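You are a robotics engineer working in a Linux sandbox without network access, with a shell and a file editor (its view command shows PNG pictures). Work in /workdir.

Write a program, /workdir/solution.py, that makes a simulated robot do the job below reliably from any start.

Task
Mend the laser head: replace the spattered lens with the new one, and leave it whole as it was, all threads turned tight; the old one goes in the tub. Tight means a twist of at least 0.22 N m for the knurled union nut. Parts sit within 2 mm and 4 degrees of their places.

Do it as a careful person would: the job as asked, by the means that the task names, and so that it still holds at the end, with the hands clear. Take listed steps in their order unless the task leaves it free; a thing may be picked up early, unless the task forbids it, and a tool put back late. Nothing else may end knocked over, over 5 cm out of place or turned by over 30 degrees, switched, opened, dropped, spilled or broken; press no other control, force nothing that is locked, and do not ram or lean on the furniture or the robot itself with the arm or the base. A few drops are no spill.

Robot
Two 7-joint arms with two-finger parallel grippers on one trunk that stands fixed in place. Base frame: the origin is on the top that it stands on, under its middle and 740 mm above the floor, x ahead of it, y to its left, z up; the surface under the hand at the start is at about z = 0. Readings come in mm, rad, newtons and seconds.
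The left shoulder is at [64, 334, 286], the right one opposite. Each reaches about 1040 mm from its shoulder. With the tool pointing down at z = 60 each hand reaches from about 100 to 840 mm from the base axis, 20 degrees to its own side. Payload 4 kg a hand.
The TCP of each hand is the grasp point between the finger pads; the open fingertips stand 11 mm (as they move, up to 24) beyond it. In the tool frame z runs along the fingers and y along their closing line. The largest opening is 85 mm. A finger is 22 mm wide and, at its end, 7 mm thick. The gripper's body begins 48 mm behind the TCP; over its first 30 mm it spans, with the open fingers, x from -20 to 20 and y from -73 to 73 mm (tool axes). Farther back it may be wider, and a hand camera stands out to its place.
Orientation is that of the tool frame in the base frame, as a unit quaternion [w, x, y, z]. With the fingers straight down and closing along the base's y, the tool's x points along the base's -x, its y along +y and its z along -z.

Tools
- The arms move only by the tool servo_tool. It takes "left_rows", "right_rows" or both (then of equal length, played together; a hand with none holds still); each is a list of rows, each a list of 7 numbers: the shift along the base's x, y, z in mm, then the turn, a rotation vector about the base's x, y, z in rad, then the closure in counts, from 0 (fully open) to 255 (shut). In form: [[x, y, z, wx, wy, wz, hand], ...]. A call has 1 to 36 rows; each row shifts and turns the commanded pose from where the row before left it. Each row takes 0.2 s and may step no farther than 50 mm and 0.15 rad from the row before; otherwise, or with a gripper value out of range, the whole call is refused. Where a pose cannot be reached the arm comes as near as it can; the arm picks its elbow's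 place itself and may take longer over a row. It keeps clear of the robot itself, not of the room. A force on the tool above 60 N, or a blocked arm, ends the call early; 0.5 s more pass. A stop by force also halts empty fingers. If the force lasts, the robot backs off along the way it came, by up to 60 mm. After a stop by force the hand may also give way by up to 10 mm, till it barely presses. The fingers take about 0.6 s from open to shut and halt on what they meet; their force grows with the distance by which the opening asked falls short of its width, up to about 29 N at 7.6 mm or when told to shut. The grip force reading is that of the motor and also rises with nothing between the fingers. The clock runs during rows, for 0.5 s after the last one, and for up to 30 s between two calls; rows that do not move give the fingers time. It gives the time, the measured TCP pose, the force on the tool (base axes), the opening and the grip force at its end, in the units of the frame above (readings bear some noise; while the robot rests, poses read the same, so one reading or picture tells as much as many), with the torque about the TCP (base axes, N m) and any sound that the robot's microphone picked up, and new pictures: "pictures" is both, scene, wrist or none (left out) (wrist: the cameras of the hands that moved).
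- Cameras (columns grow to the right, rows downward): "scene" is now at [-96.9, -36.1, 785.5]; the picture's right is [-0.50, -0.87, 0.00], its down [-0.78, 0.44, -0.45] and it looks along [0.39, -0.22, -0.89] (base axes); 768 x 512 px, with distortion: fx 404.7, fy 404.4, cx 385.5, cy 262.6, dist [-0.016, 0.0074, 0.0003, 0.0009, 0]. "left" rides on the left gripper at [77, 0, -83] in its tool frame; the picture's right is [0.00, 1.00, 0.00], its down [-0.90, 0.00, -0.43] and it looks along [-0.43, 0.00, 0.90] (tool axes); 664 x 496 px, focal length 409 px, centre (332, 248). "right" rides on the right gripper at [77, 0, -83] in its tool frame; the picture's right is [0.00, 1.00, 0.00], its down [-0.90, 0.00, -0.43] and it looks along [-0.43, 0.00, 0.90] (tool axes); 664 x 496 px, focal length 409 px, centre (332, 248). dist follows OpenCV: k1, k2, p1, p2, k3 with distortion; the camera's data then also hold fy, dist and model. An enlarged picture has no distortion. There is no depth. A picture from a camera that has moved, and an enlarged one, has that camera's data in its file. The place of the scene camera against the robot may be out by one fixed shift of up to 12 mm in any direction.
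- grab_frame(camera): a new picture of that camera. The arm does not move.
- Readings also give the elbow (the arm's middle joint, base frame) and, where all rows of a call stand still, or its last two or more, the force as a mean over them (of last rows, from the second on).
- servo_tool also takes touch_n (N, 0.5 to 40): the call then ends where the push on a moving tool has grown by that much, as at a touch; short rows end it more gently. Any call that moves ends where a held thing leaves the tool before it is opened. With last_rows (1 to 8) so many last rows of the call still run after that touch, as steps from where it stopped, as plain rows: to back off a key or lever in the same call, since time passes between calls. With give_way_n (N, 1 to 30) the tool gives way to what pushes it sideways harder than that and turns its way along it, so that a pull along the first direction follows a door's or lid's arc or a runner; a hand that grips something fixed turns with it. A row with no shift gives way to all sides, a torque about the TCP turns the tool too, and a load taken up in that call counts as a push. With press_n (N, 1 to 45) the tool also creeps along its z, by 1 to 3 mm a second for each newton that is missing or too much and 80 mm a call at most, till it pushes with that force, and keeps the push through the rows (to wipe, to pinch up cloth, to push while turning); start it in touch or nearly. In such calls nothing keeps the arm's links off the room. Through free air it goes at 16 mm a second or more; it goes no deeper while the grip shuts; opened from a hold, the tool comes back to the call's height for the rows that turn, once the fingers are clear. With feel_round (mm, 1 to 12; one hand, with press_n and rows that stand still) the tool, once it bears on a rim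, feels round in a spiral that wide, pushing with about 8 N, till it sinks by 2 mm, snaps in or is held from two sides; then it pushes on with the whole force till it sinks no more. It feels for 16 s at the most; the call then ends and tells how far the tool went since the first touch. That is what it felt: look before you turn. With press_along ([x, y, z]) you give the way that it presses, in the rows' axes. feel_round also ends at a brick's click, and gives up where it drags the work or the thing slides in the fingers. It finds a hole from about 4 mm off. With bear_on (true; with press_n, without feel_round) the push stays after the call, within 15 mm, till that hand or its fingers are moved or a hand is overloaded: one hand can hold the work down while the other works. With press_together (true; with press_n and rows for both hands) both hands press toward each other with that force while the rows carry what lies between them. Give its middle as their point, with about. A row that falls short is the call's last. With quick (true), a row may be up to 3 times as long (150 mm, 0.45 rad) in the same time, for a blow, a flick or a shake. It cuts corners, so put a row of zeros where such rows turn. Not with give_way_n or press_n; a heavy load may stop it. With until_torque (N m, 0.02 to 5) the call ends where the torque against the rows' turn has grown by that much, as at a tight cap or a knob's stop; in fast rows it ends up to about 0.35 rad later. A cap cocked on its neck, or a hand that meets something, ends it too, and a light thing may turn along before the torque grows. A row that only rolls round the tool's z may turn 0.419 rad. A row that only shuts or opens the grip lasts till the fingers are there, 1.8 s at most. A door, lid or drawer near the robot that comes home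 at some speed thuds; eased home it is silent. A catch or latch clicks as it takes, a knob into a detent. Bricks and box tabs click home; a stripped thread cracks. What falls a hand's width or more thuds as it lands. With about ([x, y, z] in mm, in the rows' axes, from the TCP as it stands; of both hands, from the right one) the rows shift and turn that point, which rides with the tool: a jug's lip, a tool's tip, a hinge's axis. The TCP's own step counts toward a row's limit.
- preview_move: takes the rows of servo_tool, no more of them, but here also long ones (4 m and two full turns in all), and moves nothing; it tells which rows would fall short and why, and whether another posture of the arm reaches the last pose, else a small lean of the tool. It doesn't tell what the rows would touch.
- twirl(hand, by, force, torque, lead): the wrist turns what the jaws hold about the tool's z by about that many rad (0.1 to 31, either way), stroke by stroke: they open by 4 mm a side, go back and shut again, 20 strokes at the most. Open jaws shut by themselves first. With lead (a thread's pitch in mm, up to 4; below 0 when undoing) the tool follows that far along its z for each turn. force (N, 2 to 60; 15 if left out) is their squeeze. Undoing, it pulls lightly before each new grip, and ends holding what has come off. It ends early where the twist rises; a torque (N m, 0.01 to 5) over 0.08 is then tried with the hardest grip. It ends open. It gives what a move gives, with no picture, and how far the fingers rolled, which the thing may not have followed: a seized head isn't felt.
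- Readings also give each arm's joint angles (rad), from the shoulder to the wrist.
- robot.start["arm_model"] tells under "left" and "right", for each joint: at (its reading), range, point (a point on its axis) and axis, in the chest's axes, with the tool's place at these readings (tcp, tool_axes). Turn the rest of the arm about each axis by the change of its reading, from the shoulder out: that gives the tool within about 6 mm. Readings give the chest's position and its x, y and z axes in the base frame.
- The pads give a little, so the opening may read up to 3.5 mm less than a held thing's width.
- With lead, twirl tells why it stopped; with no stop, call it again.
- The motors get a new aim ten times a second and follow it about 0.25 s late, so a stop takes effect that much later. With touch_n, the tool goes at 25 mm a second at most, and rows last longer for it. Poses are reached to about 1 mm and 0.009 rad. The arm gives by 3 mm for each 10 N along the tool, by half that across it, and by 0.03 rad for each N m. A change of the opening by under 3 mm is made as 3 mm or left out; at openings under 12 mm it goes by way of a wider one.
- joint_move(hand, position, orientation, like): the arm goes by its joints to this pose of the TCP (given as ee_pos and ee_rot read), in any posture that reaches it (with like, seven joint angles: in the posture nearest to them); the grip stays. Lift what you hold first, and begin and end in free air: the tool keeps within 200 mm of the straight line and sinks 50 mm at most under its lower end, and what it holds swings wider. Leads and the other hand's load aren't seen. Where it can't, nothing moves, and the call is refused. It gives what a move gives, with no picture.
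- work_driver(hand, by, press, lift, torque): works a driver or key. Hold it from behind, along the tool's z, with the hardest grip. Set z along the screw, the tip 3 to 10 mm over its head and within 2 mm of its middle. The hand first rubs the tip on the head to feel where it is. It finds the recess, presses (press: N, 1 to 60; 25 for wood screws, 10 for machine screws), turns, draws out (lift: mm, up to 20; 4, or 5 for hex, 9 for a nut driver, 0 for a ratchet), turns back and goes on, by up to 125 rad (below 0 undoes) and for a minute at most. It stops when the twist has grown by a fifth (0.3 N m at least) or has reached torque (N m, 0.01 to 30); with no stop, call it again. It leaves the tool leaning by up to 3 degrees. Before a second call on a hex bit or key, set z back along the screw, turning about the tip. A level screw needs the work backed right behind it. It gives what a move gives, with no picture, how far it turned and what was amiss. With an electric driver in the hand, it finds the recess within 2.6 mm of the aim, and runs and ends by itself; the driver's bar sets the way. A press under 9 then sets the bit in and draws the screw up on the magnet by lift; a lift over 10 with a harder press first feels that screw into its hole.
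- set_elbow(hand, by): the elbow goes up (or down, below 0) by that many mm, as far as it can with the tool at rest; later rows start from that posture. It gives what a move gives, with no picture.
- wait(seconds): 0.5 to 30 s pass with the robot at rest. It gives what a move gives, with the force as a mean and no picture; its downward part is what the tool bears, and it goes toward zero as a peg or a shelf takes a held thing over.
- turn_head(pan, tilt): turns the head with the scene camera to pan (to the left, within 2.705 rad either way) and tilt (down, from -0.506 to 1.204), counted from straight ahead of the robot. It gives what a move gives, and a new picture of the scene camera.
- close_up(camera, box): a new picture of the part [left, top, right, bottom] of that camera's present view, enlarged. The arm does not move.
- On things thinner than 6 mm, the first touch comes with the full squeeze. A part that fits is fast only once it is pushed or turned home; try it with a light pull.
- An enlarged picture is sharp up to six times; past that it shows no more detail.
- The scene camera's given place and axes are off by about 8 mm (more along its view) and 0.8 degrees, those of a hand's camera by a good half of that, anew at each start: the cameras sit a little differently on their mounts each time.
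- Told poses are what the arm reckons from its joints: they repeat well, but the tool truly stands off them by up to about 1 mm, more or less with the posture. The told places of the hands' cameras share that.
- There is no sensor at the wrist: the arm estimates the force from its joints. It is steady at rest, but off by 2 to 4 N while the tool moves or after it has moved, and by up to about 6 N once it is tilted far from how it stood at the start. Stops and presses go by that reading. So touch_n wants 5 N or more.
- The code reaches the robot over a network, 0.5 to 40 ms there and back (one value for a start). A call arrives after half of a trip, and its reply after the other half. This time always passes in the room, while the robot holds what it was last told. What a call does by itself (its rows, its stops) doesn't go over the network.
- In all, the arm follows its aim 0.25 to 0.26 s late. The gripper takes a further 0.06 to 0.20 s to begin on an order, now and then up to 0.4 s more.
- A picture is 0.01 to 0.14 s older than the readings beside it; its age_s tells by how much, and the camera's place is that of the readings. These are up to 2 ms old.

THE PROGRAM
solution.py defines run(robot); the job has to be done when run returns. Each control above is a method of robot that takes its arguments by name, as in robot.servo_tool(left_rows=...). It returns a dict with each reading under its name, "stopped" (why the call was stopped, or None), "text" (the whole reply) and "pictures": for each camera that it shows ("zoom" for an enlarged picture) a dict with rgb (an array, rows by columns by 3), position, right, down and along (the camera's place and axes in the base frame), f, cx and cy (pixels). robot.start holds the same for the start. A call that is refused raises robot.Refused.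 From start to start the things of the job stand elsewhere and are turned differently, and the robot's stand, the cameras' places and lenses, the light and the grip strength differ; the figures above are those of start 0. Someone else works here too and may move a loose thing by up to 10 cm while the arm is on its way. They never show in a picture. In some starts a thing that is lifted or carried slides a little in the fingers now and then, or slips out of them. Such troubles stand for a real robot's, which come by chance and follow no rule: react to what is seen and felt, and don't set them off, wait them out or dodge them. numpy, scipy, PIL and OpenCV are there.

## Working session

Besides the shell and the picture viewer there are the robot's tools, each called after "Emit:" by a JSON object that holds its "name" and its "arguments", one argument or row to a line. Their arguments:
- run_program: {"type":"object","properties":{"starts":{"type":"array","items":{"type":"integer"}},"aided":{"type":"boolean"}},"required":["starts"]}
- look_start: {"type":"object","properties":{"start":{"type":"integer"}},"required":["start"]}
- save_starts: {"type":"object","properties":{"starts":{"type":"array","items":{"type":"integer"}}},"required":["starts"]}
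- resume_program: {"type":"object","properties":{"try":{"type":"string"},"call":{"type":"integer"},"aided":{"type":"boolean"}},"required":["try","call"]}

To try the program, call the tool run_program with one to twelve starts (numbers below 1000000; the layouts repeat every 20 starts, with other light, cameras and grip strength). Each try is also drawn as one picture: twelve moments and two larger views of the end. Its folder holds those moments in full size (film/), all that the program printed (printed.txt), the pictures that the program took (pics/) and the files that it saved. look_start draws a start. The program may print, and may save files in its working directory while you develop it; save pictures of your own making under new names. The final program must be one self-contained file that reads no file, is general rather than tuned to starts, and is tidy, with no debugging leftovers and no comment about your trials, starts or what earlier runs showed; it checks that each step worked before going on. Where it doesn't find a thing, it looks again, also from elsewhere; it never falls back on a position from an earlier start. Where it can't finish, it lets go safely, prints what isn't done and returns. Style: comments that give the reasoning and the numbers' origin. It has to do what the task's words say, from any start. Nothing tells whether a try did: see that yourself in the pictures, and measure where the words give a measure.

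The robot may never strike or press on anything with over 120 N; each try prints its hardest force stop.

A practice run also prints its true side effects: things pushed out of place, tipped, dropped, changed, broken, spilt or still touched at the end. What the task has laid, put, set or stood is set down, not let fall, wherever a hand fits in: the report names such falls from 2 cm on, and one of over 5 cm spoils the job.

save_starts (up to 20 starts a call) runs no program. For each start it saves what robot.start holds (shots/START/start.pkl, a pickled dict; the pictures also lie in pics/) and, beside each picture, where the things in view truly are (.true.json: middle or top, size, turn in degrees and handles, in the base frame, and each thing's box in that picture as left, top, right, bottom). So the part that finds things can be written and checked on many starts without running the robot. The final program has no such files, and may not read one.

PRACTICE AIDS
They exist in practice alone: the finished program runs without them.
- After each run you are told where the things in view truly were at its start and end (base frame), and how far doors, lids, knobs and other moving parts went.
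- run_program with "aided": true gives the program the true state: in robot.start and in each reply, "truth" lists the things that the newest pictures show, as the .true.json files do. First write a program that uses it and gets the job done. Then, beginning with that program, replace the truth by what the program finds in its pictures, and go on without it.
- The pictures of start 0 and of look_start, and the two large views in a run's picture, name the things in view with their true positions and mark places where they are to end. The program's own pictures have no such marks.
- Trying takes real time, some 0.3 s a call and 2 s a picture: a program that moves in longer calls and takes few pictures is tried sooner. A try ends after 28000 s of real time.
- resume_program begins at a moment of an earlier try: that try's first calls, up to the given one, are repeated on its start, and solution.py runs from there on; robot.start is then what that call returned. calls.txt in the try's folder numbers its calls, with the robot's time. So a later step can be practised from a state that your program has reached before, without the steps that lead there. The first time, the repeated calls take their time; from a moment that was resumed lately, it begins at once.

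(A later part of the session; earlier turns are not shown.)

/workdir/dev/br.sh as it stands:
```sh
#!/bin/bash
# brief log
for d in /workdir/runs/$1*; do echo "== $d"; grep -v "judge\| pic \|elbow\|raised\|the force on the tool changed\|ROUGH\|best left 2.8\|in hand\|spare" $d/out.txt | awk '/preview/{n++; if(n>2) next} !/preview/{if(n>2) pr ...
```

```bash
cd /workdir; for s in 5 9 18; do dev/br.sh 056_start$s 170 | grep -v "SEE\|GRIP\|tub (\|   q" | grep -B5 -A4 "found no way" | head -24; echo; done; grep -l "finds no way" runs/0{32,40,44,48}*/printed.txt; dev/br.sh 056_start6 170 | grep -v "SEE\|GRIP\|tub (\|   q\|preview" | grep -B12 -A6 "MOVED used" | tail -50
```

```text
 548.1 #360 STEP load nozzle ['new lens'] [] left [-0.5  0.8 -0.1  2.2 -0.9  0.8 -0.3]
 548.1 #363    preview: left hand would fall short: row 3 (row 3: joint 4 at its end (1 is at the shoulder); short by 21.0 mm and 0.14 rad; another posture of the a
 548.1 #364 best left -8.68 [392.06 -68.03  46.53] 1.4 [ 0.84  0.   -0.54] 71
 567.9 #371 set down nozzle [408. -68.   0.] [0. 0. 1.] 0.21
 570.5 #374 STEP load None ['new lens'] [] left [ 1.1  1.  -0.6  2.  -1.5 -1.5  0.3]
 577.7 #377 SETBACK it found no way there; nothing moved
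 580.2 #378 STEP load None ['new lens'] [] left [ 1.5 -0.3  2.2  1.3 -2.9 -1.7  3. ]
 580.2 #378 SETBACK it found no way there; nothing moved
 580.2 #378 STEP load None ['new lens'] [] left [ 1.5 -0.3  2.2  1.3 -2.9 -1.7  3. ]
 595.2 #381 best left 2.47 [406.25 -68.71  48.82] -0.06 [ 0.03  0.01 -1.  ] 18
 607.6 #389 STEP load nozzle ['new lens'] [] left [ 1.   0.8  0.2  1.5 -0.1  0.8  0.2]
 616.3 #398 on head nozzle 0.3 [ 2.   0.4 -2.2]

 787.5 #494 STEP load nozzle ['new lens'] [] left [ 1.3  0.9 -0.3  1.6  1.5  0.7  1. ]
 787.5 #497 best left -7.02 [ 308.45 -257.5    54.65] -0.65 [-0.01 -0.86 -0.51] 19
 804.5 #504 set down nozzle [ 308. -276.    0.] [0. 0. 1.] -0.96
 806.9 #507 SETBACK the nozzle is not where it should be
 812.3 #510 STEP load None ['new lens'] ['nozzle', 'nozzle'] left [ 0.   1.3 -1.2  2.2  2.8  0.5 -1.5]
 820.6 #513 SETBACK it found no way there; nothing moved
 820.6 #513 STEP load None ['new lens'] ['nozzle', 'nozzle'] left [-0.6  0.2  0.5  1.2  3.  -1.7 -3. ]
 820.6 #513 SETBACK it found no way there; nothing moved
 820.6 #513 STEP load None ['new lens'] ['nozzle', 'nozzle'] left [-0.6  0.2  0.5  1.2  3.  -1.7 -3. ]
 820.6 #513 SETBACK it found no way there; nothing moved
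 820.6 #513 STEP load None ['new lens'] ['nozzle', 'nozzle'] left [-0.6  0.2  0.5  1.2  3.  -1.7 -3. ]
 820.6 #513 SETBACK it found no way there; nothing moved
 820.6 #513 STEP load None ['new lens'] ['nozzle', 'nozzle'] left [-0.6  0.2  0.5  1.2  3.  -1.7 -3. ]
 841.4 #516 best right 2.8 [ 307.7  -276.28  300.  ] 0.8 [ 0.  0. -1.] 1
 861.7 #528 INSPECT nozzle c [ 308.27 -276.35   41.99] tilt 0.67 sure 0.69 ERR [ 0.3 -0.4 -0. ] true tilt 0
 861.7 #528 STEP load None ['new lens'] [] left [ 0.9  1.1 -0.8  0.8  0.7  1.4  0.5]

 521.6 #361 STEP load nozzle ['new lens'] [] left [ 1.1  0.9 -0.5  1.8  0.4  1.3 -0.2]
 521.6 #364 best left -7.04 [ 307.97 -259.7    48.77] -0.63 [ 0.   -0.84 -0.54] 36
 538.6 #371 set down nozzle [ 308. -276.    0.] [-0.  0.  1.] -8.82
 541.1 #374 SETBACK the nozzle is not where it should be
 546.1 #377 STEP load None ['new lens'] ['nozzle', 'nozzle'] left [ 0.6  0.8 -0.1  2.2  0.8 -0.9  0. ]
 552.7 #379 SETBACK it found no way there; nothing moved
 552.7 #379 STEP load None ['new lens'] ['nozzle', 'nozzle'] left [-0.4  0.2  0.8  1.3  3.  -1.7 -3. ]
 552.7 #379 SETBACK it found no way there; nothing moved
 552.7 #379 STEP load None ['new lens'] ['nozzle', 'nozzle'] left [-0.4  0.2  0.8  1.3  3.  -1.7 -3. ]
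 552.7 #379 SETBACK it found no way there; nothing moved
 552.7 #379 STEP load None ['new lens'] ['nozzle', 'nozzle'] left [-0.4  0.2  0.8  1.3  3.  -1.7 -3. ]
 552.7 #379 SETBACK it found no way there; nothing moved
 552.7 #379 STEP load None ['new lens'] ['nozzle', 'nozzle'] left [-0.4  0.2  0.8  1.3  3.  -1.7 -3. ]
 575.8 #383 best right 2.8 [ 307.67 -276.44  300.  ] 0.8 [ 0.  0. -1.] 1
 598.1 #396 INSPECT nozzle c [ 308.28 -273.67   41.49] tilt 0.47 sure 0.65 ERR [-0.7  0.3 -0.5] true tilt 0
 598.1 #396 STEP load None ['new lens'] [] left [ 1.   1.1 -0.7  0.8  0.6  1.4  0.5]

 306.0 #174 STEP load None ['spattered lens'] ['nozzle'] left [ 0.8 -0.   0.3  2.2  0.   1.  -0.2]
 318.7 #186 INSPECT nozzle c [251.   182.94  17.41] tilt 91.63 sure 0.73 ERR [-0.  -0.1  0.4] true tilt 92
 318.7 #186 STEP load None ['spattered lens'] [] left [ 0.6  0.2 -0.   2.4  0.   0.6  0.8]
 322.7 #188 best left 20.01 [225.17  49.69 127.66] 0.01 [ 0.  0. -1.] 102
 331.0 #194 STEP load spattered lens [] [] left [ 1.1  0.3  0.1  2.1 -0.   0.7  0.1]
 332.9 #196     heard: thud
 335.4 #198 ROUND dropped spattered lens at [224.27 -79.13 145.55] -> [204. -63.   8.] 0
 335.4 #198 SLIP the spattered lens slipped out of the fingers [224.27 -79.13 145.55]
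 338.9 #200 STEP load None [] ['spattered lens'] left [ 1.3  0.4  0.2  1.7 -0.1  1.1 -0.5]
 351.3 #212 INSPECT spattered lens c [204.15 -62.93   7.03] tilt 0.31 sure 0.75 ERR [ 0.1  0.1 -1. ] true tilt 0
 351.3 #212 STEP load None [] [] left [ 1.1  0.5 -0.2  1.9  0.1  0.8  0.7]
 356.1 #214 best left 21.33 [204.05 -62.88  28.19] 1.24 [ 0. -0. -1.] 2
 372.8 #222 MOVED used tub [ 227. -132.    6.] [ 225. -131.   24.] None hand [204.5 -63.9  31.8]
 372.8 #222 MOVED tub [ 227. -132.   18.] [ 225. -131.   36.] 1 hand [204.5 -63.9  31.8]
 372.8 #222 STEP load spattered lens [] [] left [ 1.4  0.6  0.3  1.9 -0.3  0.6 -1. ]
 375.1 #224 MOVED used tub [ 225. -131.   24.] [ 213. -201.  142.] None hand [203.6 -63.4  50.6]
 375.1 #224 MOVED tub [ 225. -131.   36.] [ 213. -200.  154.] 1 hand [203.6 -63.4  50.6]
 375.1 #225 tub None
 378.6 #227 MOVED used tub [ 212. -201.  143.] [ 153. -118.  143.] None hand [ 222.5 -129.6  169.3]
 378.6 #227 MOVED tub [ 212. -201.  155.] [ 153. -119.  155.] 1 hand [ 222.5 -129.6  169.3]
 378.6 #228 tub None
 378.6 #229 best left 4.3 [ 223. -130.  170.] -2.3 [ 0.  0. -1.] 1
 382.0 #230 MOVED used tub [ 153. -118.  143.] [230. -59. 142.] None hand [ 223.6 -130.6  170.3]
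 382.0 #230 MOVED tub [ 153. -119.  155.] [230. -59. 154.] 1 hand [ 223.6 -130.6  170.3]
 382.0 #231 tub None
 382.0 #232 best left 4.3 [ 223. -130.  170.] 2.3 [ 0.  0. -1.] 1
 389.8 #233 MOVED used tub [230. -59. 142.] [ 293. -145.  142.] None hand [ 222.9 -129.9  169.7]
 389.8 #233 MOVED tub [230. -59. 154.] [ 293. -145.  154.] 0 hand [ 222.9 -129.9  169.7]
 389.8 #234 tub None
 392.5 #236 MOVED used tub [ 293. -145.  142.] [ 256. -184.    4.] None hand [ 223.1 -130.2  169.7]
 392.5 #236 MOVED tub [ 293. -145.  154.] [ 256. -184.   16.] 0 hand [ 223.1 -130.2  169.7]
 392.5 #236     heard: thud
 395.1 #238 ROUND dropped spattered lens at [ 222.68 -129.29  244.2 ] -> [216. -77.   8.] 180
 395.1 #238 SLIP the spattered lens slipped out of the fingers [ 222.68 -129.29  244.2 ]
 395.1 #238 STEP load None [] ['spattered lens'] left [ 1.4  0.5  0.3  1.4 -0.1  1.3 -0.9]
 406.2 #250 INSPECT spattered lens c [215.73 -77.45   7.48] tilt 179.83 sure 0.96 ERR [-0.3 -0.4 -0.5] true tilt 180
```

```bash
cd /workdir; ls; ls src dev; wc -l src/*; cat dev/build.sh; dev/build.sh final; wc -l solution.py; cp solution.py /tmp/final_v8.py; rm -rf /tmp/bak_v8; cp -r src /tmp/bak_v8
```

```text
dev
out.txt
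pics
runs
shots
solution.py
src
start0
dev:
base.py
br.sh
build.sh
dbg.py
e1.py
e10.py
e11.py
e12.py
e13.py
e2.py
e3.py
e4.py
e5.py
e6.py
e7.py
e8.py
e9.py
ed.py
ev.py
ev2.py
hook.sh
lg.sh
m.py
pp.py
sh.py
show.py
vt.py
x1.py
x10.py
x11.py
x12.py
x13.py
x2.py
x3.py
x4.py
x5.py
x6.py
x7.py
x8.py
x9.py

src:
a_head.py
b_vision.py
c_find.py
d_arm.py
e_room.py
f_job.py
  101 src/a_head.py
  261 src/b_vision.py
  172 src/c_find.py
  246 src/d_arm.py
  125 src/e_room.py
  894 src/f_job.py
 1799 total
#!/bin/bash
cd /workdir
if [ "$1" = final ]; then cat src/[a-z]_*.py | grep -v '#D$' > solution.py; else cat src/[a-z]_*.py dev/dbg.py > solution.py; fi
python3 -c "import ast;ast.parse(open('/workdir/solution.py').read())"
1764 solution.py
```

```bash
cd /workdir; cat src/a_head.py src/d_arm.py
```

```text
"""Mend the laser head: nut off, nozzle off, spattered lens into the tub, new lens in, nozzle on, nut tight.

Lengths are in mm, angles in rad, forces in N, and places in the base frame, unless said otherwise.
"""
from collections import namedtuple
from contextlib import suppress
from itertools import product

import cv2
import numpy as np
from scipy.optimize import least_squares
from scipy.spatial.transform import Rotation

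UP = np.array([0.0, 0.0, 1.0])
AROUND = np.radians(np.arange(0, 360, 15))    # the headings that a search tries
RING = np.c_[np.cos(AROUND), np.sin(AROUND), 0 * AROUND]


class Setback(Exception):
    """One attempt went wrong; the step can be tried again."""


class Slip(Setback):
    """The part in the fingers has left them."""

    def __init__(self, part):
        super().__init__(f"the {part.name} slipped out of the fingers")
        self.part = part


class Trouble(Exception):
    """A step could not be done, though it was tried again."""


# ---------------------------------------------------------------- geometry

def turn(vector):
    return Rotation.from_rotvec(vector).as_matrix()


def turn_of(matrix):
    return Rotation.from_matrix(matrix).as_rotvec()


def unit(v):
    v = np.asarray(v, float)
    return v / np.maximum(np.linalg.norm(v, axis=-1, keepdims=True), 1e-12)


def norm(v):
    return float(np.linalg.norm(v))


def wrap(angle):
    return (angle + np.pi) % (2 * np.pi) - np.pi


def at(place, z):
    return np.array([place[0], place[1], z], float)


def angle_between(a, b):
    return float(np.arctan2(norm(np.cross(a, b)), np.dot(a, b)))


def swing(a, b):
    """The shortest turn that takes direction a to direction b, as a rotation vector."""
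    about = np.cross(a, b)
    if norm(about) < 1e-9:
        about = np.cross(a, [0.6, 0.8, 0.0] if abs(a[2]) > 0.5 else UP)
    return unit(about) * angle_between(a, b)


class Pose(namedtuple("Pose", "foot axis")):
    """Where a round part is: the middle of its underside, and the direction from there to its top."""

    @property
    def axes(self):
        return turn(swing(UP, self.axis))

    @property
    def tilt(self):
        return angle_between(self.axis, UP)

    def point(self, height):
        return self.foot + height * self.axis

    def lifted(self, by):
        return Pose(self.foot + by * UP, self.axis)

    def changed(self, step):
        """Shifted by step[:3] and leant by step[3:]."""
        return Pose(self.foot + step[:3], unit(self.axes @ [step[3], step[4], 1.0]))

    def seen_from(self, origin, axes):
        return Pose(axes.T @ (self.foot - origin), axes.T @ self.axis)

    def carried_by(self, origin, axes):
        return Pose(origin + axes @ self.foot, axes @ self.axis)


# ---------------------------------------------------------------- the arms

SHOULDER = np.array([64.0, 334.0, 286.0])    # the left one
UPPER_ARM, FOREARM, HAND = 420.8, 314.3, 309.5    # from the arm's model
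FINGERS_DOWN = np.diag([1.0, -1.0, -1.0])    # the camera's side of the tool toward the base's x
WINDING = 2.4       # the wrist turns this far either way before the elbow has to sink for it
TURN_STEP = 0.14    # a row may turn by 0.15


def tool_axes(heading, along=-UP):
    """The tool with its camera's side toward this heading, then leant so that the fingers point along."""
    return turn(swing(-UP, along)) @ turn(heading * UP) @ FINGERS_DOWN


def heading_of(axes):
    side = turn(swing(axes[:, 2], -UP)) @ axes[:, 0]
    return np.arctan2(side[1], side[0])


def swivelled(place, axes, centre, by):
    """The tool's pose turned about the upright through this point."""
    return centre + turn(by * UP) @ (place - centre), turn(by * UP) @ axes


def fingertip(gap):
    """How far the tips stand beyond the TCP: they swing on 57 mm links, from 11 mm (open) to 24 mm (shut)."""
    return 11 + 57.15 * (np.sqrt(1 - (gap / 114.3 - 0.1) ** 2) - 0.765)


def finger_hulls(gap):
    """Corners, in the tool's axes, of the pads, the fingers' backs, the links and the palm, with a little to spare."""
    y, z = gap / 2, fingertip(gap)
    outlines = ([(11.5, y, z), (11.5, y + 8, z), (11.5, y, z - 39), (11.5, y + 8, z - 39)],
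                [(8, y + 6, z - 8), (8, y + 13, z - 14), (14, y + 20, z - 42), (14, y + 3, z - 42)],
                [(18, y + 4, z - 42), (18, y + 16, z - 42), (20, y + 1, -70), (20, y + 33, z - 56), (20, y + 33, -70)],
                [(22, 0, -47), (22, 25, -47), (22, 0, -70), (22, 25, -70)])
    return [np.array([(sx * a, sy * b, c) for a, b, c in outline for sx in (-1, 1)])
            for outline in outlines for sy in (-1, 1)]


def hand_points(gap):
    """Points all over the hand, in the tool's axes: fingers, palm, wrist and camera."""
    points = [(hull[:, None] + t * (hull[None] - hull[:, None])).reshape(-1, 3)
              for hull in finger_hulls(gap) for t in (0.25, 0.5)]
    back = np.r_[48, 78:330:24]
    radii = np.interp(back, [48, 78, 110, 150, 220, 320], [20, 42, 48, 50, 60, 70])
    points += [radius * RING - z * UP for radius, z in zip(radii, back)]
    points += [radius * RING + [82, 0, z] for radius, z in ((0, -61), (20, -66), (32, -85), (32, -105))]
    return np.unique(np.vstack(points).round(), axis=0)


class Arm:
    def __init__(self, robot, side):
        self.robot, self.side = robot, side
        self.sign = 1 if side == "left" else -1
        self.shoulder = SHOULDER * [1, self.sign, 1]
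        self.note(robot.start)
        self.aim, self.closure = (self.place, self.axes), 0
        self.rested = self.joints    # its posture when it was first taken aside
        picture = robot.start["pictures"][side]
        self.camera = self.axes.T @ (picture["position"] - self.place), self.axes.T @ camera_axes(picture)
        self.green = bench_colour(picture)
        self.head = None    # the head's axis as this arm finds it, once its camera is calibrated
        self.load = None    # the part in its fingers,
        self.grip = None    # and that part's pose in the tool's axes

    def note(self, reply):
        def read(name):
            return np.array(reply[f"{self.side}_{name}"], float)
        self.place, self.axes = read("ee_pos"), Rotation.from_quat(read("ee_rot")[[1, 2, 3, 0]]).as_matrix()
        self.force, self.torque, self.gap = read("ft_force"), read("ft_torque"), float(read("finger_gap"))
        self.elbow, self.joints = read("elbow"), read("joint angles")

    @property
    def twist(self):
        """The torque on the tool about the head's axis, in N m."""
        return (self.torque + np.cross(self.place - self.head, self.force) / 1000)[2]

    @property
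    def holds_squarely(self):
        """Whether the fingers point down the load's axis, from its top."""
        return angle_between(self.grip.axis, -UP) < 0.12

    @property
    def contorted(self):
        """Leant moves can turn the wrist over, or nearly; its ends are then not where the plans take them to be."""
        return self.joints[5] < 0.15 or abs(self.joints[4]) > 1.5

    # Reach and the wrist's winding

    def to_wrist(self, place, axes):
        return place - HAND * axes[:, 2] - self.shoulder

    def reaches(self, place, axes):
        """The elbow folds to 230 mm and stretches to 735 mm; this keeps some way from both, and from the mast."""
        wrist = self.to_wrist(place, axes)
        return 243 < norm(wrist) < 710 and (wrist[0] > 0 or self.sign * wrist[1] > -180)

    def bearing(self, place, axes):
        return np.arctan2(*self.to_wrist(place, axes)[1::-1])

    def winding(self, place, axes):
        """How far the wrist is turned from its middle, where the camera is on the side away from the shoulder."""
        return wrap(heading_of(axes) - self.bearing(place, axes))

    def elbow_points(self, place, axes):
        """Where the elbow's underside may be. It stays up, unless a leant tool winds the last joint near its end."""
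        wrist = self.to_wrist(place, axes)
        across, far = unit(np.cross(UP, wrist)), norm(wrist)
        rise = np.arccos((far ** 2 + UPPER_ARM ** 2 - FOREARM ** 2) / (2 * far * UPPER_ARM))
        elbow = UPPER_ARM * turn(-rise * across) @ unit(wrist)
        hinge = unit(np.cross(wrist - elbow, axes[:, 2]))
        last_joint = angle_between(hinge if np.dot(hinge, across) < -0.5 else -hinge, axes[:, 1])
        swings = np.linspace(0, 1.7, 6) * np.sign(self.winding(place, axes)) if last_joint > WINDING + 0.2 else [0]
        return np.vstack([self.shoulder + turn(by * unit(wrist)) @ elbow + 55 * RING - 40 * UP for by in swings])

    def wound(self, place, winding, along=-UP):
        """The tool's axes with the wrist turned so far and the fingers pointing this way."""
        return tool_axes(self.bearing(place, tool_axes(0.0, along)) + winding, along)

    def raise_elbow(self):
        """Leant moves can leave the elbow out to the side, where it meets the mast and hems the wrist in."""
        aside = np.dot(self.elbow - self.shoulder, unit(np.cross(UP, self.to_wrist(self.place, self.axes))))
        dbg("elbow", self.side, aside, self.elbow) if abs(aside) > 60 else None  #D
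        if abs(aside) > 120:
            with suppress(self.robot.Refused):
                self.note(self.robot.set_elbow(hand=self.side, by=300))
                dbg("   raised", self.elbow, self.place - self.aim[0])  #D

    # Moves

    def path(self, stops, step=45.0, turn_step=TURN_STEP):
        """Poses, one for each row, through these stops; the wrist never winds over its ends."""
        place, axes = self.aim
        wrist_turn = -self.sign * self.joints[6]
        winding = wrist_turn + wrap(self.winding(place, axes) - wrist_turn)
        poses = []
        for to, to_axes in stops:
            bearing_change = wrap(self.bearing(to, to_axes) - self.bearing(place, axes))
            twist = wrap(heading_of(to_axes) - heading_of(axes))
            if abs(twist) > 0.05:
                twist = self.winding(to, to_axes) - winding + bearing_change
            lean, to_lean = swing(-UP, axes[:, 2]), swing(-UP, to_axes[:, 2])
            count = int(max(norm(to - place) / step, (abs(twist) + norm(to_lean - lean)) / turn_step)) + 1
            for t in np.arange(1, count + 1) / count:
                poses.append((place + t * (to - place), turn(lean + t * (to_lean - lean))
                              @ turn((heading_of(axes) + t * twist) * UP) @ FINGERS_DOWN))
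            place, axes, winding = to, to_axes, winding + twist - bearing_change
        return poses

    def rows(self, poses):
        """The robot takes each shift to the nearest 0.1 mm; with the places rounded, nothing is lost over the rows."""
        return [[*(b[0].round(1) - a[0].round(1)).tolist(), *turn_of(b[1] @ a[1].T).tolist(), self.closure]
                for a, b in zip([self.aim] + poses, poses)]

    def can_follow(self, stops):
        rows = self.rows(self.path(stops, 150.0, 0.7))
        return "every row is in reach" in self.robot.preview_move(**{self.side + "_rows": rows})["text"]

    def follow(self, poses, **stop_at):
        """Play these poses. Tells whether the touch or torque asked for ended it; other stops are setbacks."""
        far = norm(poses[-1][0] - self.aim[0]) > 30
        for first in range(0, len(poses), 36):
            batch = poses[first:first + 36]
            reply = self.robot.servo_tool(**{self.side + "_rows": self.rows(batch)}, **stop_at)
            self.note(reply)
            self.aim = batch[-1]
            short = norm(self.place - self.aim[0]) > 8 or norm(turn_of(self.axes @ self.aim[1].T)) > 0.15
            if reply["stopped"] or short:
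                self.aim = self.place, self.axes
            if self.load and (self.gap < self.load.width - 6 or "left the tool" in (reply["stopped"] or "")):
                part, self.load = self.load, None
                part.pose = self.grip.carried_by(self.place, self.axes)
                raise Slip(part)
            if reply["stopped"] and stop_at:
                return True
            if reply["stopped"] or short:
                raise Setback(f"the {self.side} arm did not get where it should")
        # After a stop, the arm's own aim and the one kept here differ a little; moves through the air take that out.
        if far and not stop_at:
            place, axes = self.aim
            self.aim = place + 0.3 * (self.place - place), turn(0.3 * turn_of(self.axes @ axes.T)) @ axes
        return False

    def go(self, place, axes=None, step=45.0, **stop_at):
        return self.follow(self.path([(place, self.aim[1] if axes is None else axes)], step), **stop_at)

    def go_by_joints(self, place, axes):
        """The way out of a posture that no straight move leaves; it swings wide, so it is kept for that."""
        self.note(self.robot.joint_move(hand=self.side, position=place.tolist(), like=self.rested.tolist(),
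                                        orientation=Rotation.from_matrix(axes).as_quat()[[3, 0, 1, 2]].tolist()))
        self.aim = self.place, self.axes

    def wind(self, winding):
        self.roll(winding - self.winding(*self.aim))

    def advance(self, by, step=45.0, **stop_at):
        """Move along the fingers."""
        return self.go(self.aim[0] + by * self.aim[1][:, 2], step=step, **stop_at)

    def roll(self, by, rise=0.0, **stop_at):
        """Turn about the tool's own axis, counterclockwise from behind the hand.

        The elbow swings out to help the wrist, and could reach the leaflet: so slow rows, and twelve at a time.
        """
        (place, axes), count = self.aim, int(abs(by) / TURN_STEP) + 1
        poses = [(place - t * rise * axes[:, 2], axes @ turn(-t * by * UP)) for t in np.arange(1, count + 1) / count]
        for first in range(0, count, 12):
            self.raise_elbow()
            if self.follow(poses[first:first + 12], **stop_at):
                return True
        return False

    def swivel(self, by):
        """Turn about the head's axis, counterclockwise from above."""
        count = int(abs(by) / 0.05) + 1
        self.follow([swivelled(*self.aim, self.head, t * by) for t in np.arange(1, count + 1) / count])

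    def open_to(self, gap):
        self.closure = int(np.clip(round(255 * (1 - gap / 85)), 0, 255))
        self.follow([self.aim])

    # Pictures

    def view(self, picture):
        hidden = [self.place + hull @ self.axes.T for hull in finger_hulls(self.gap)]
        return View(picture, self.place + self.axes @ self.camera[0], self.axes @ self.camera[1], self.green, hidden)

    def look(self):
        picture = self.robot.grab_frame(camera=self.side)["pictures"][self.side]
        self.green = bench_colour(picture)
        return dbg_view(self, self.view(picture), picture)  #D
        return self.view(picture)

    def look_at(self, point, radius):
        """An enlarged picture of all within this radius of a point."""
        picture = self.robot.start["pictures"][self.side]
        whole, size = self.view(picture), np.array(picture["rgb"].shape[1::-1])
        half = np.minimum(radius * whole.scale(point) * size / size[1], size / 2)
        middle = np.clip(whole.project(point), half, size - half)
        box = [int(v) for v in (*(middle - half), *(middle + half))]
        picture = self.robot.close_up(camera=self.side, box=box)["pictures"]["zoom"]
        return dbg_view(self, self.view(picture), picture)  #D
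        return self.view(picture)
```

```bash
cd /workdir; cat src/e_room.py; sed -n 1,330p src/f_job.py
```

```text
# ---------------------------------------------------------------- the bench

CELL = 2.0
CORNER = np.array([-100.0, -650.0])    # the map covers all that the arms reach in front of the robot
GRID = np.stack(np.meshgrid(CORNER[0] + CELL * np.arange(450), CORNER[1] + CELL * np.arange(650), indexing="ij"), -1)
FROM_MAST = np.linalg.norm(GRID, axis=-1)
FROM_ARM = np.hypot(GRID[..., 0] - SHOULDER[0], abs(GRID[..., 1]) - SHOULDER[1])

# Half length, half width and height of the head's plate, body, side plates and hose fittings.
HEAD_BOXES = [(50, 65, 11), (32, 32, 90), (20, 46, 46), (47, 18, 40)]
LEDGE = np.array([[-110, -27, 98], [71, 27, 125]])    # corners of the plate that overhangs the mast's foot
TUB_HALF, TUB_RIM, TUB_FLOOR = np.array([52.5, 47.5]), 32.0, 4.0


def cells(points):
    index = np.rint((np.asarray(points)[..., :2] - CORNER) / CELL).astype(int)
    return tuple(np.moveaxis(np.clip(index, 0, np.array(GRID.shape[:2]) - 1), -1, 0))


def disc(radius):
    return cv2.getStructuringElement(cv2.MORPH_ELLIPSE, (2 * round(radius / CELL) + 1,) * 2)


def distance_to(mask):
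    return CELL * cv2.distanceTransform((~mask).astype(np.uint8), cv2.DIST_L2, 5)


def in_box(points, middle, heading, half):
    local = (points - middle[:2]) @ turn(heading * UP)[:2, :2]
    return (abs(local) <= half).all(axis=-1)


def from_above(view, stuff, z):
    """The picture's colour map laid out on the bench's grid, at this height."""
    pixels = view.project(np.dstack([GRID, np.full(GRID.shape[:2], z)]))
    return (view.sample(view.like(stuff), pixels) > 0.5) & view.shows(pixels)


def find_tub(view, near=None):
    """The tub's middle and heading, from its red rim; None unless the picture shows the whole of it."""
    red = cv2.morphologyEx(from_above(view, "red", TUB_RIM).astype(np.uint8), cv2.MORPH_CLOSE, disc(4))
    found = []
    for outline in cv2.findContours(red, cv2.RETR_EXTERNAL, cv2.CHAIN_APPROX_SIMPLE)[0]:
        middle, size, degrees = cv2.minAreaRect((CORNER + CELL * outline[:, 0, ::-1]).astype(np.float32))
        # The near wall's outside shows too, and adds up to 20 mm on the camera's side.
        if 85 < min(size) and max(size) < 128 and cv2.contourArea(outline) * CELL ** 2 > 0.5 * size[0] * size[1]:
            found.append((np.array(middle), np.radians(degrees) + (np.pi / 2 if size[1] > size[0] else 0)))
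    near = view.eye if near is None else near
    return min(found, key=lambda tub: norm(tub[0] - near[:2]), default=None)


class Bench:
    """What stands where: bare top, head, tub, leaflet and loose parts, as heights on a grid."""

    def __init__(self, views, head):
        self.head = head
        self.bare = np.any([from_above(view, "bench", 0.0) for view in views], axis=0)
        self.bare = cv2.morphologyEx(self.bare.astype(np.uint8), cv2.MORPH_CLOSE, disc(3)) > 0    # scratches
        self.tub = None
        # The robot's mast, its foot, and the arms' bases under their shoulders stand on the bench too.
        robot = np.select([FROM_MAST < 25, FROM_MAST < 42, FROM_MAST < 50, FROM_ARM < 70], [270.0, 120.0, 35.0, 270.0])
        self.fixed = np.max([self.leaflet(), self.head_heights(), robot], axis=0)

    def may_bear(self, place, height):
        """Whether a place lies within the bench's edges, with nothing fixed there above this height."""
        return -60 < place[0] < 780 and abs(place[1]) < 640 and self.fixed[cells(place)] < height

    def head_heights(self):
        near = np.linalg.norm(GRID - self.head[:2], axis=-1) < 85
        heading = min(np.radians(np.arange(0, 180, 2)),
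                      key=lambda h: self.bare[near][in_box(GRID[near], self.head, h, HEAD_BOXES[0][:2])].sum())
        neck = 102 * (np.linalg.norm(GRID - self.head[:2], axis=-1) < 23)
        return np.max([neck] + [box[2] * in_box(GRID, self.head, heading, box[:2]) for box in HEAD_BOXES], axis=0)

    def leaflet(self):
        """The leaflet leans back from its foot, 265 mm up in 150; its foot is the longest straight end of the green."""
        large = cv2.morphologyEx((~self.bare).astype(np.uint8), cv2.MORPH_OPEN, disc(70)) > 0
        offset = GRID - self.head[:2]
        border = offset[large & (distance_to(self.bare) <= CELL) & (np.linalg.norm(offset, axis=-1) < 450)]
        lines = []
        for heading in np.radians(np.arange(-50, 51)):
            back = np.array([np.cos(heading), np.sin(heading)])
            votes, depths = np.histogram(border @ back, np.arange(60, 360, 2))
            votes = np.convolve(votes, [1, 1, 1], "same")
            lines.append((votes.max(), depths[votes.argmax()], heading))
        votes, depth, heading = max(lines)
        dbg("leaflet", votes, depth, np.degrees(heading))  #D
        if votes * CELL < 100:
            return 270.0 * large
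        behind, along = np.moveaxis(offset @ turn(heading * UP)[:2, :2] - [depth, 0], -1, 0)
        # It is 420 mm wide. Beside its ends it only hides the bench, as far back as the wall may stand.
        middle = np.median(along[large & (abs(behind) < 3) & (distance_to(self.bare) <= CELL)])
        beside = along[(cv2.erode(self.bare.astype(np.uint8), disc(4)) > 0) & (abs(behind - 20) < 5)]
        ends = beside[beside < middle].max(initial=-np.inf), beside[beside > middle].min(initial=np.inf)
        clear = (ends[1] - ends[0] > 410) & ((along < ends[0]) | (along > ends[1])) & (behind < 250)
        dbg("   ends", np.array(ends))  #D
        return np.clip(10 + behind * 265 / 150, 0, 270) * ~(self.bare | clear)

    def heights(self, parts):
        top = self.fixed.astype(np.float32)
        if self.tub:
            walls = in_box(GRID, *self.tub, TUB_HALF) & ~in_box(GRID, *self.tub, TUB_HALF - 5)
            top = np.maximum(top, TUB_RIM * walls + TUB_FLOOR * (in_box(GRID, *self.tub, TUB_HALF) & ~walls))
        for part in parts:
            points = part.shape.points(part.pose, CELL)
            np.maximum.at(top, cells(points), points[:, 2])
        return top.astype(np.float32)


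class Room:
    """Tells how far a hand keeps from all that stands on the bench."""

    def __init__(self, heights):
        self.heights = heights
        self.layers = []
        for margin in (2, 4, 6, 10, 14, 20):
            grown = cv2.dilate(heights, disc(margin))
            self.layers.append((margin, grown + np.where(grown > 12, margin, 1.0)))

    def clearance(self, points):
        index, from_ledge = cells(points), np.maximum(LEDGE[0] - points, points - LEDGE[1]).max(axis=1).min()
        return max([margin for margin, top in self.layers
                    if margin <= from_ledge and (points[:, 2] >= top[index]).all()], default=0)


# ---------------------------------------------------------------- the job

SURE = 0.5          # a part that is there gets 0.7 or more from Part.judge, and other things under 0.3
HIGH = 300.0        # the fingers clear the leaflet and all else with the TCP at this height
LOOSE = 95.0        # loose parts may have been moved unseen, so the hand crosses above the tallest, of 84 mm
STEEPEST = -0.42    # the tool leans 65 degrees at most; beyond that the wrist comes near the bench
MOST_LEAN = 1.0     # of a grip, a little short of that
STROKES = 6         # of the wrist from end to end, for the nut's four turns
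PITCH = 1.5         # of its thread
STROKE_RISE = PITCH * WINDING / np.pi
NUT_FREE = 102.0    # height of the nut's underside when it rests on the neck, off the thread
ROUND_NUT = 66.0    # the opening in which the fingers pass round the nut, 6 mm clear of it
TIGHT = 0.36        # N m: the 0.22 asked for, and the 0.14 by which one reading of the twist may be off

Plan = namedtuple("Plan", "place axes stops")


class Job:
    def __init__(self, robot):
        self.robot = robot
        # The left arm does the work where it can: the tub stands under the right one's shoulder.
        self.arms = [Arm(robot, "left"), Arm(robot, "right")]
        self.old, self.new = Lens("spattered lens", clean=False), Lens("new lens", clean=True)
        self.nozzle, self.nut = Nozzle("nozzle"), Nut("union nut")
        self.parts = [self.old, self.new, self.nozzle, self.nut]
        self.wanted = [self.new, self.nozzle, self.nut]
        self.stack = [self.old, self.nozzle, self.nut]    # what is on the head, from below
        self.tight = True
        self.laid = False            # whether the old lens was last set down, and did not fall
        self.doubted = [self.new]    # parts that have to be looked for
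        self.hints = []              # poses at which a wide look has suggested one of them
        self.shunned = []            # poses of the tool that have come to nothing
        self.bench = None

    # ------------------------------------------------------------ getting to know the bench

    def scene_views(self):
        """The scene camera's view as it stands, then straight ahead and to either side."""
        for pan in (None, 0.0, -0.7, 0.7):
            reply = self.robot.grab_frame(camera="scene") if pan is None else self.robot.turn_head(pan=pan, tilt=1.1)
            picture = reply["pictures"]["scene"]
            yield View(picture, np.array(picture["position"]), camera_axes(picture), bench_colour(picture))

    def head_shape(self):
        outlines = [raised(part.outline, part.seat) for part in self.stack]
        return Shape(*outlines[1:]) if self.nut in self.stack else Shape(NECK_OUTLINE, *outlines)

    def heads_in(self, view):
        """Where a copper cone stands over a dark nut with bench all round, unlike those drawn on the leaflet."""
        shape, found = self.head_shape(), []
        for pixel in spots(view, "copper", 10, 175):
            foot = at(view.on_level(pixel, 175), 0)
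            green = view.sample(view.like("bench"), view.project(foot + 100 * RING)).mean()
            found.append((green * coverage(view, shape, Pose(foot, UP)), foot))
        return [foot for score, foot in sorted(found, key=lambda f: -f[0]) if score > 0.2 and 90 < foot[0] < 600]

    def find_head(self):
        """Find the head in the scene camera's picture, then with the hand's. Gives the wide views from above it."""
        arm = self.arm
        for each in self.arms:
            self.rest(each)
            each.rested = each.joints
        for scene in self.scene_views():
            for foot in self.heads_in(scene)[:2]:
                try:
                    arm.go(at(foot, HIGH), arm.wound(foot, -WINDING))
                    for head in self.heads_in(arm.look())[:1]:
                        return self.calibrate(head)
                except Setback as why:
                    print(f"Looking on, as {why}.")
                self.rest(arm)
        raise Trouble("the laser head was not found")

    def calibrate(self, head):
        """Look at the head from all round, and find the mount of the camera that makes these views agree.

        Gives the wide views, which also show the bench.
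        """
        arm, shape = self.arm, self.head_shape()
        windings = np.linspace(-WINDING, WINDING, 4)
        arm.go(at(head, HIGH), arm.wound(head, -WINDING))
        shots = []
        for height, winding in [(HIGH, w) for w in windings] + [(220.0, w) for w in windings[::-1]]:
            arm.go(at(head, height))
            arm.wind(winding)
            view = arm.look() if height == HIGH else arm.look_at(at(head, shape.height - 45), 60)
            shots.append((view, arm.place, arm.axes))

        def apply(x):
            """x: the mount's shift and turn, the head's place, and the arm's own small error in each view."""
            camera = arm.camera[0] + x[:3], arm.camera[1] @ turn(x[3:6])
            for k, (view, place, axes) in enumerate(shots):
                view.eye, view.axes = place + axes @ camera[0] + at(x[8 + 2 * k:], 0), axes @ camera[1]
            return camera, Pose(at(head[:2] + x[6:8], 0), UP)

        def errors(x, edges, spread):
            pose = apply(x)[1]
            off = np.concatenate([misfit(view, pose, e) for (view, _, _), e in zip(shots, edges)]) / spread
            return np.r_[0.45 * np.sign(off) * np.sqrt(np.log1p(off ** 2)), x / expected]

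        # The task gives about 4 mm and 8 mrad for the mount, and up to 1 mm for the arm.
        expected = np.r_[[4.0] * 3, [0.008] * 3, 30, 30, [0.3] * (2 * len(shots))]
        x = np.zeros(len(expected))
        for reach in (14, 10, 6, 4, 2.5, 1.5, 1, 0.8):
            pose = apply(x)[1]
            edges = [find_edges(view, shape, pose, reach) for view, _, _ in shots]
            x = least_squares(errors, x, x_scale=expected, args=(edges, reach / 5), max_nfev=5).x
        camera, pose = apply(x)
        agree = np.mean([(abs(misfit(view, pose, e)) < 0.5).sum() / max(e.tried, 1)
                         for (view, _, _), e in zip(shots, edges)])
        dbg("calib", arm.side, x[:3], x[3:6] * 1000, pose.foot, abs(x[8:]).max(), agree)  #D
        if agree < 0.4:
            raise Setback("the views of the head do not agree")
        arm.camera, arm.head = camera, pose.foot
        return [view for view, _, _ in shots[:4]]

    def prepare(self):
        """Map the bench, and calibrate both hands' cameras while the whole head is there to do it on."""
        left, right = self.arms
        views = self.find_head()
        self.bench, right.head = Bench(views, left.head), left.head
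        self.bench.tub = next(filter(None, (find_tub(view, left.head) for view in views)), None)
        for part in self.stack:
            self.note(part, Pose(at(left.head, part.seat), UP))
        best = best_sighting(found for view in views for found in self.sightings(view, self.new))
        if best.sure > SURE:
            self.note(self.new, best.pose)
        dbg_truth("first", self.new, best)  #D
        try:
            self.use(right)
            self.calibrate(left.head)
        except Setback as why:
            print(f"The right camera stays as it was given, as {why}.")

    # ------------------------------------------------------------ keeping track of the parts

    def note(self, part, pose):
        """Record where a part was seen, whether that is on the head, and whether it sits right there."""
        part.pose, offset = pose, norm((pose.foot - self.arm.head)[:2])
        highest = NUT_FREE if part is self.nut and not self.tight else part.seat
        part.seated = offset < 4 and pose.tilt < 0.05 and part.seat - 3 < pose.foot[2] < highest + 2
        on_head = norm((part.middle - self.arm.head)[:2]) < 45 and part.middle[2] > 85
        if on_head and part not in self.stack:
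            self.stack.append(part)
        elif not on_head and part in self.stack:
            self.stack.remove(part)
        self.doubted = [p for p in self.doubted if p is not part]

    def in_tub(self, part):
        tub = self.bench.tub
        return bool(tub) and part is not self.arm.load and in_box(part.middle[:2], *tub, TUB_HALF - 8)

    def screens(self, part):
        """What may hide a part from the camera: the head's neck and the other parts."""
        arm = self.arm
        others = [(p.shape, arm.grip.carried_by(arm.place, arm.axes) if p is arm.load else p.pose)
                  for p in self.parts if p is not part and p.pose]
        return others + [(Shape(NECK_OUTLINE), Pose(arm.head, UP))]

    def sightings(self, view, part):
        """Where this picture shows the part, nearly whole, on the bench or on the head; the likeliest first."""
        def possible(pixel, level):
            if level:
                return norm((view.on_level(pixel, level + part.patch[0]) - self.arm.head)[:2]) < 45
            return self.bench.may_bear(view.on_level(pixel, part.patch[1]), 60)

        twins = [p.pose for p in self.parts if p is not part and p.colour == part.colour and p not in self.doubted]
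        hanging = [140.0] * (part is self.nut and self.nozzle in self.stack)    # a falling nut may catch on the cone
        found = [each for level in (0.0, part.seat, *hanging)
                 for each in part.sightings(view, level, possible, self.screens(part))
                 if view.shows(view.project(part.shape.points(each.pose))).mean() > 0.75
                 and not any(part.alike(each.pose, twin, 12) for twin in twins)]
        return sorted(found, key=lambda each: -each.sure - 0.05 * each.pose.axis[2])

    def close_view(self, part):
        return self.arm.look_at(part.middle, max(part.shape.radius + 20, part.shape.height * 0.7))

    def see(self, part):
        """Measure the part where it should be; if it is not just there, it has to be looked for."""
        best = part.judge(self.close_view(part), part.pose, 6.0, self.screens(part))
        dbg_truth("see", part, best)  #D
        # A fit that is weak, as of the nut in deep shadow, counts only if it bears out what was known.
        if best.sure < 0.3 or not part.alike(best.pose, part.pose, *((10, 0.3) if best.sure > SURE else (3, 0.1))):
            self.doubted.append(part)
            raise Setback(f"the {part.name} is not where it should be")
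        self.note(part, best.pose)

    def look_about(self):
        """A wide look before the hand goes down, as someone may have moved a thing into its way."""
        view, moved = self.arm.look(), []
        for part in self.parts:
            if part.pose and part not in self.stack and part is not self.arm.load:
                if coverage(view, part.shape, part.pose, self.screens(part)) < 0.4:
                    best = best_sighting(self.sightings(view, part))
                    if best.sure > 0.6 and 10 < norm(best.pose.foot - part.pose.foot) < 130 and not any(
                            part.alike(best.pose, other, 10) for other in self.hints):
                        dbg_truth("about", part, best)  #D
                        part.pose = best.pose
                        self.hints.append(best.pose)
                        self.doubted.append(part)
                        moved.append(part.name)
        tub = find_tub(view, self.bench.head)
        if tub and (not self.bench.tub or norm(tub[0] - self.bench.tub[0]) > 25):
            self.bench.tub = tub
            moved.append("tub")
        if moved:
            raise Setback(f"the {' and the '.join(moved)} seemed to have been moved")

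    def stand_round(self, place, heights):
        """Bring a camera to each side of this place in turn, at these heights, with whichever arm gets there.

        Where there is no room straight above, as beside the mast, the fingers point at it aslant.
        """
        slants = [-UP[None]] + [unit(slant * RING[::3] - UP) for slant in (0.35, 0.7)]
        for height, winding in product(heights, (0.8, -0.8, -WINDING + 0.1, WINDING - 0.1)):
            room = self.room()
            for ways, arm in product(slants, [self.arm] if self.arm.load else self.arms):
                places, gap = place + ways * (height - place[2]) / ways[:, 2:], arm.gap if arm.load else 85.0
                choices = [(0.0, above, arm.wound(above, winding, way)) for above, way in zip(places, ways)]
                if self.reach_with(arm, choices, room, gap, 0.0):
                    yield arm
                    break

    def likely_places(self, last, colour, radius):
        """Where to look for a thing: where it was, round the head, where the scene camera hints, and farther out."""
        def places():
            yield from (last, self.bench.head)
            self.rest(self.arm)
            for scene in list(self.scene_views()):
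                for pixel in spots(scene, colour, radius, 10)[:3]:
                    yield scene.on_level(pixel, 10)
            for x, y in ((-60, 170), (-60, -170), (120, 280), (120, -280), (40, 420), (40, -420)):
                yield self.bench.head + [x, y, 0]

        tried = []
        for place in places():
            if all(norm((place - other)[:2]) > 50 for other in tried) and self.bench.may_bear(place, 150):
                tried.append(place)
                yield place

    def inspect(self, part):
        """How a part lies shows only from near by, and one view can mislead: two from different sides must agree."""
        views, guesses, best, screens = [], [part.pose], best_sighting([]), self.screens(part)
        for _ in self.stand_round(part.middle, (max(part.middle[2] + part.depth + 20, LOOSE + 35), HIGH)):
            views.append(self.close_view(part))
            guesses += [found.pose for found in self.sightings(views[-1], part)[:2]]
            for guess in guesses if len(views) > 1 else []:
                (a, eye_a), (b, eye_b) = sorted(((part.judge(view, guess, 5.0, screens), view.eye) for view in views),
                                                key=lambda each: each[0].sure)[-2:]
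                if part.alike(a.pose, b.pose, 8, 0.15):
                    middles = [found.pose.point(part.shape.height / 2) for found in (a, b)]
                    foot = b.pose.foot + crossing([eye_a, eye_b], middles) - middles[1]
                    best = best_sighting([best, Sighting(a.sure, Pose(foot, b.pose.axis))])
            if best.sure > 0.65 or len(views) == 4 or (len(views) == 3 and best.sure < 0.3):
                break
        dbg_truth("inspect", part, best)  #D
        return best

    def search(self, part):
        last, inspected = part.middle if part.pose else self.bench.head, []
        for place in self.likely_places(last, part.colour, part.patch[1]):
            for arm in self.stand_round(place, [HIGH]):
                rough = best_sighting(found for found in self.sightings(arm.look(), part)
                                      if sum(part.alike(found.pose, other, 25) for other in inspected) < 2)
                dbg_truth("rough", part, rough)  #D
                if rough.sure > 0.35:
                    part.pose = rough.pose
                    inspected.append(rough.pose)
                    best = self.inspect(part)
                    if best.sure > SURE:
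                        return self.note(part, best.pose)
        raise Trouble(f"the {part.name} was not found")

    def locate_tub(self):
        last = at(self.bench.tub[0], 0) if self.bench.tub else self.bench.head
        for place in self.likely_places(last, "red", 50):
            for arm in self.stand_round(place, (170.0, HIGH)):
                tub = find_tub(arm.look(), place)
                dbg("tub", tub)  #D
                if tub:
                    self.bench.tub = tub
                    return
        raise Trouble("the tub was not found")

    # ------------------------------------------------------------ getting about

    def room(self, without=None):
        return Room(self.bench.heights([p for p in self.parts if p.pose and p not in (without, self.arm.load)]))

    def route(self, arm, goal, room):
        """Stops up, across and down to the goal's poses, as low as keeps 20 mm from everything; or None."""
        arm.raise_elbow()
        points = hand_points(arm.gap)
        if arm.load:
            points = np.vstack([points, arm.load.shape.points(arm.grip)])
        (start, start_axes), (end, end_axes) = arm.aim, goal[0]
        lowest = LOOSE - min((points @ axes.T)[:, 2].min() for axes in (start_axes, end_axes))
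        heights = [0.0] * (norm(end - start) < 30) + [*np.arange(lowest, HIGH, 25), HIGH]
        over_head = [(at(self.bench.head, HIGH), arm.wound(self.bench.head, 0.0))]
        ways = [(z, [], z) for z in heights] + [(a, over_head, b) for a in (lowest, HIGH) for b in (lowest, HIGH)]
        tries = []
        for first, detour, last in ways:
            stops = [(at(start, max(start[2], first)), start_axes), *detour, (at(end, max(end[2], last)), end_axes)]
            crossing = arm.path(stops, 15.0)[len(arm.path(stops[:1], 15.0)) - 1:]
            if tries.count(bool(detour)) < 2 and all(arm.reaches(*stop) for stop in stops[1:]) and (
                    first == last == HIGH or all(room.clearance(p + points @ a.T) >= 20 for p, a in crossing)):
                if arm.can_follow(stops + goal):
                    return stops + goal[:1]
                tries.append(bool(detour))
        return None

    def travel(self, plan):
        arm, stops, step = self.arm, plan.stops, 30.0 if self.arm.load else 45.0
        if plan.place[2] < LOOSE < stops[-2][0][2]:
            arm.follow(arm.path(stops[:-1], step))
            self.look_about()
            stops = stops[-1:]
        arm.follow(arm.path(stops, step))

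    def go_to(self, place, axes):
        stops = self.route(self.arm, [(place, axes)], self.room())
        if not stops:
            raise Setback(f"the {self.arm.side} arm finds no way there")
        self.travel(Plan(place, axes, stops))

    def rest(self, arm):
        """Up, and out to its own side, where it is clear of the other arm and of the scene camera's view."""
        place = np.array([280.0, arm.sign * 660.0, 430.0])
        goal, stuck = (place, arm.wound(place, 0.0)), False
```

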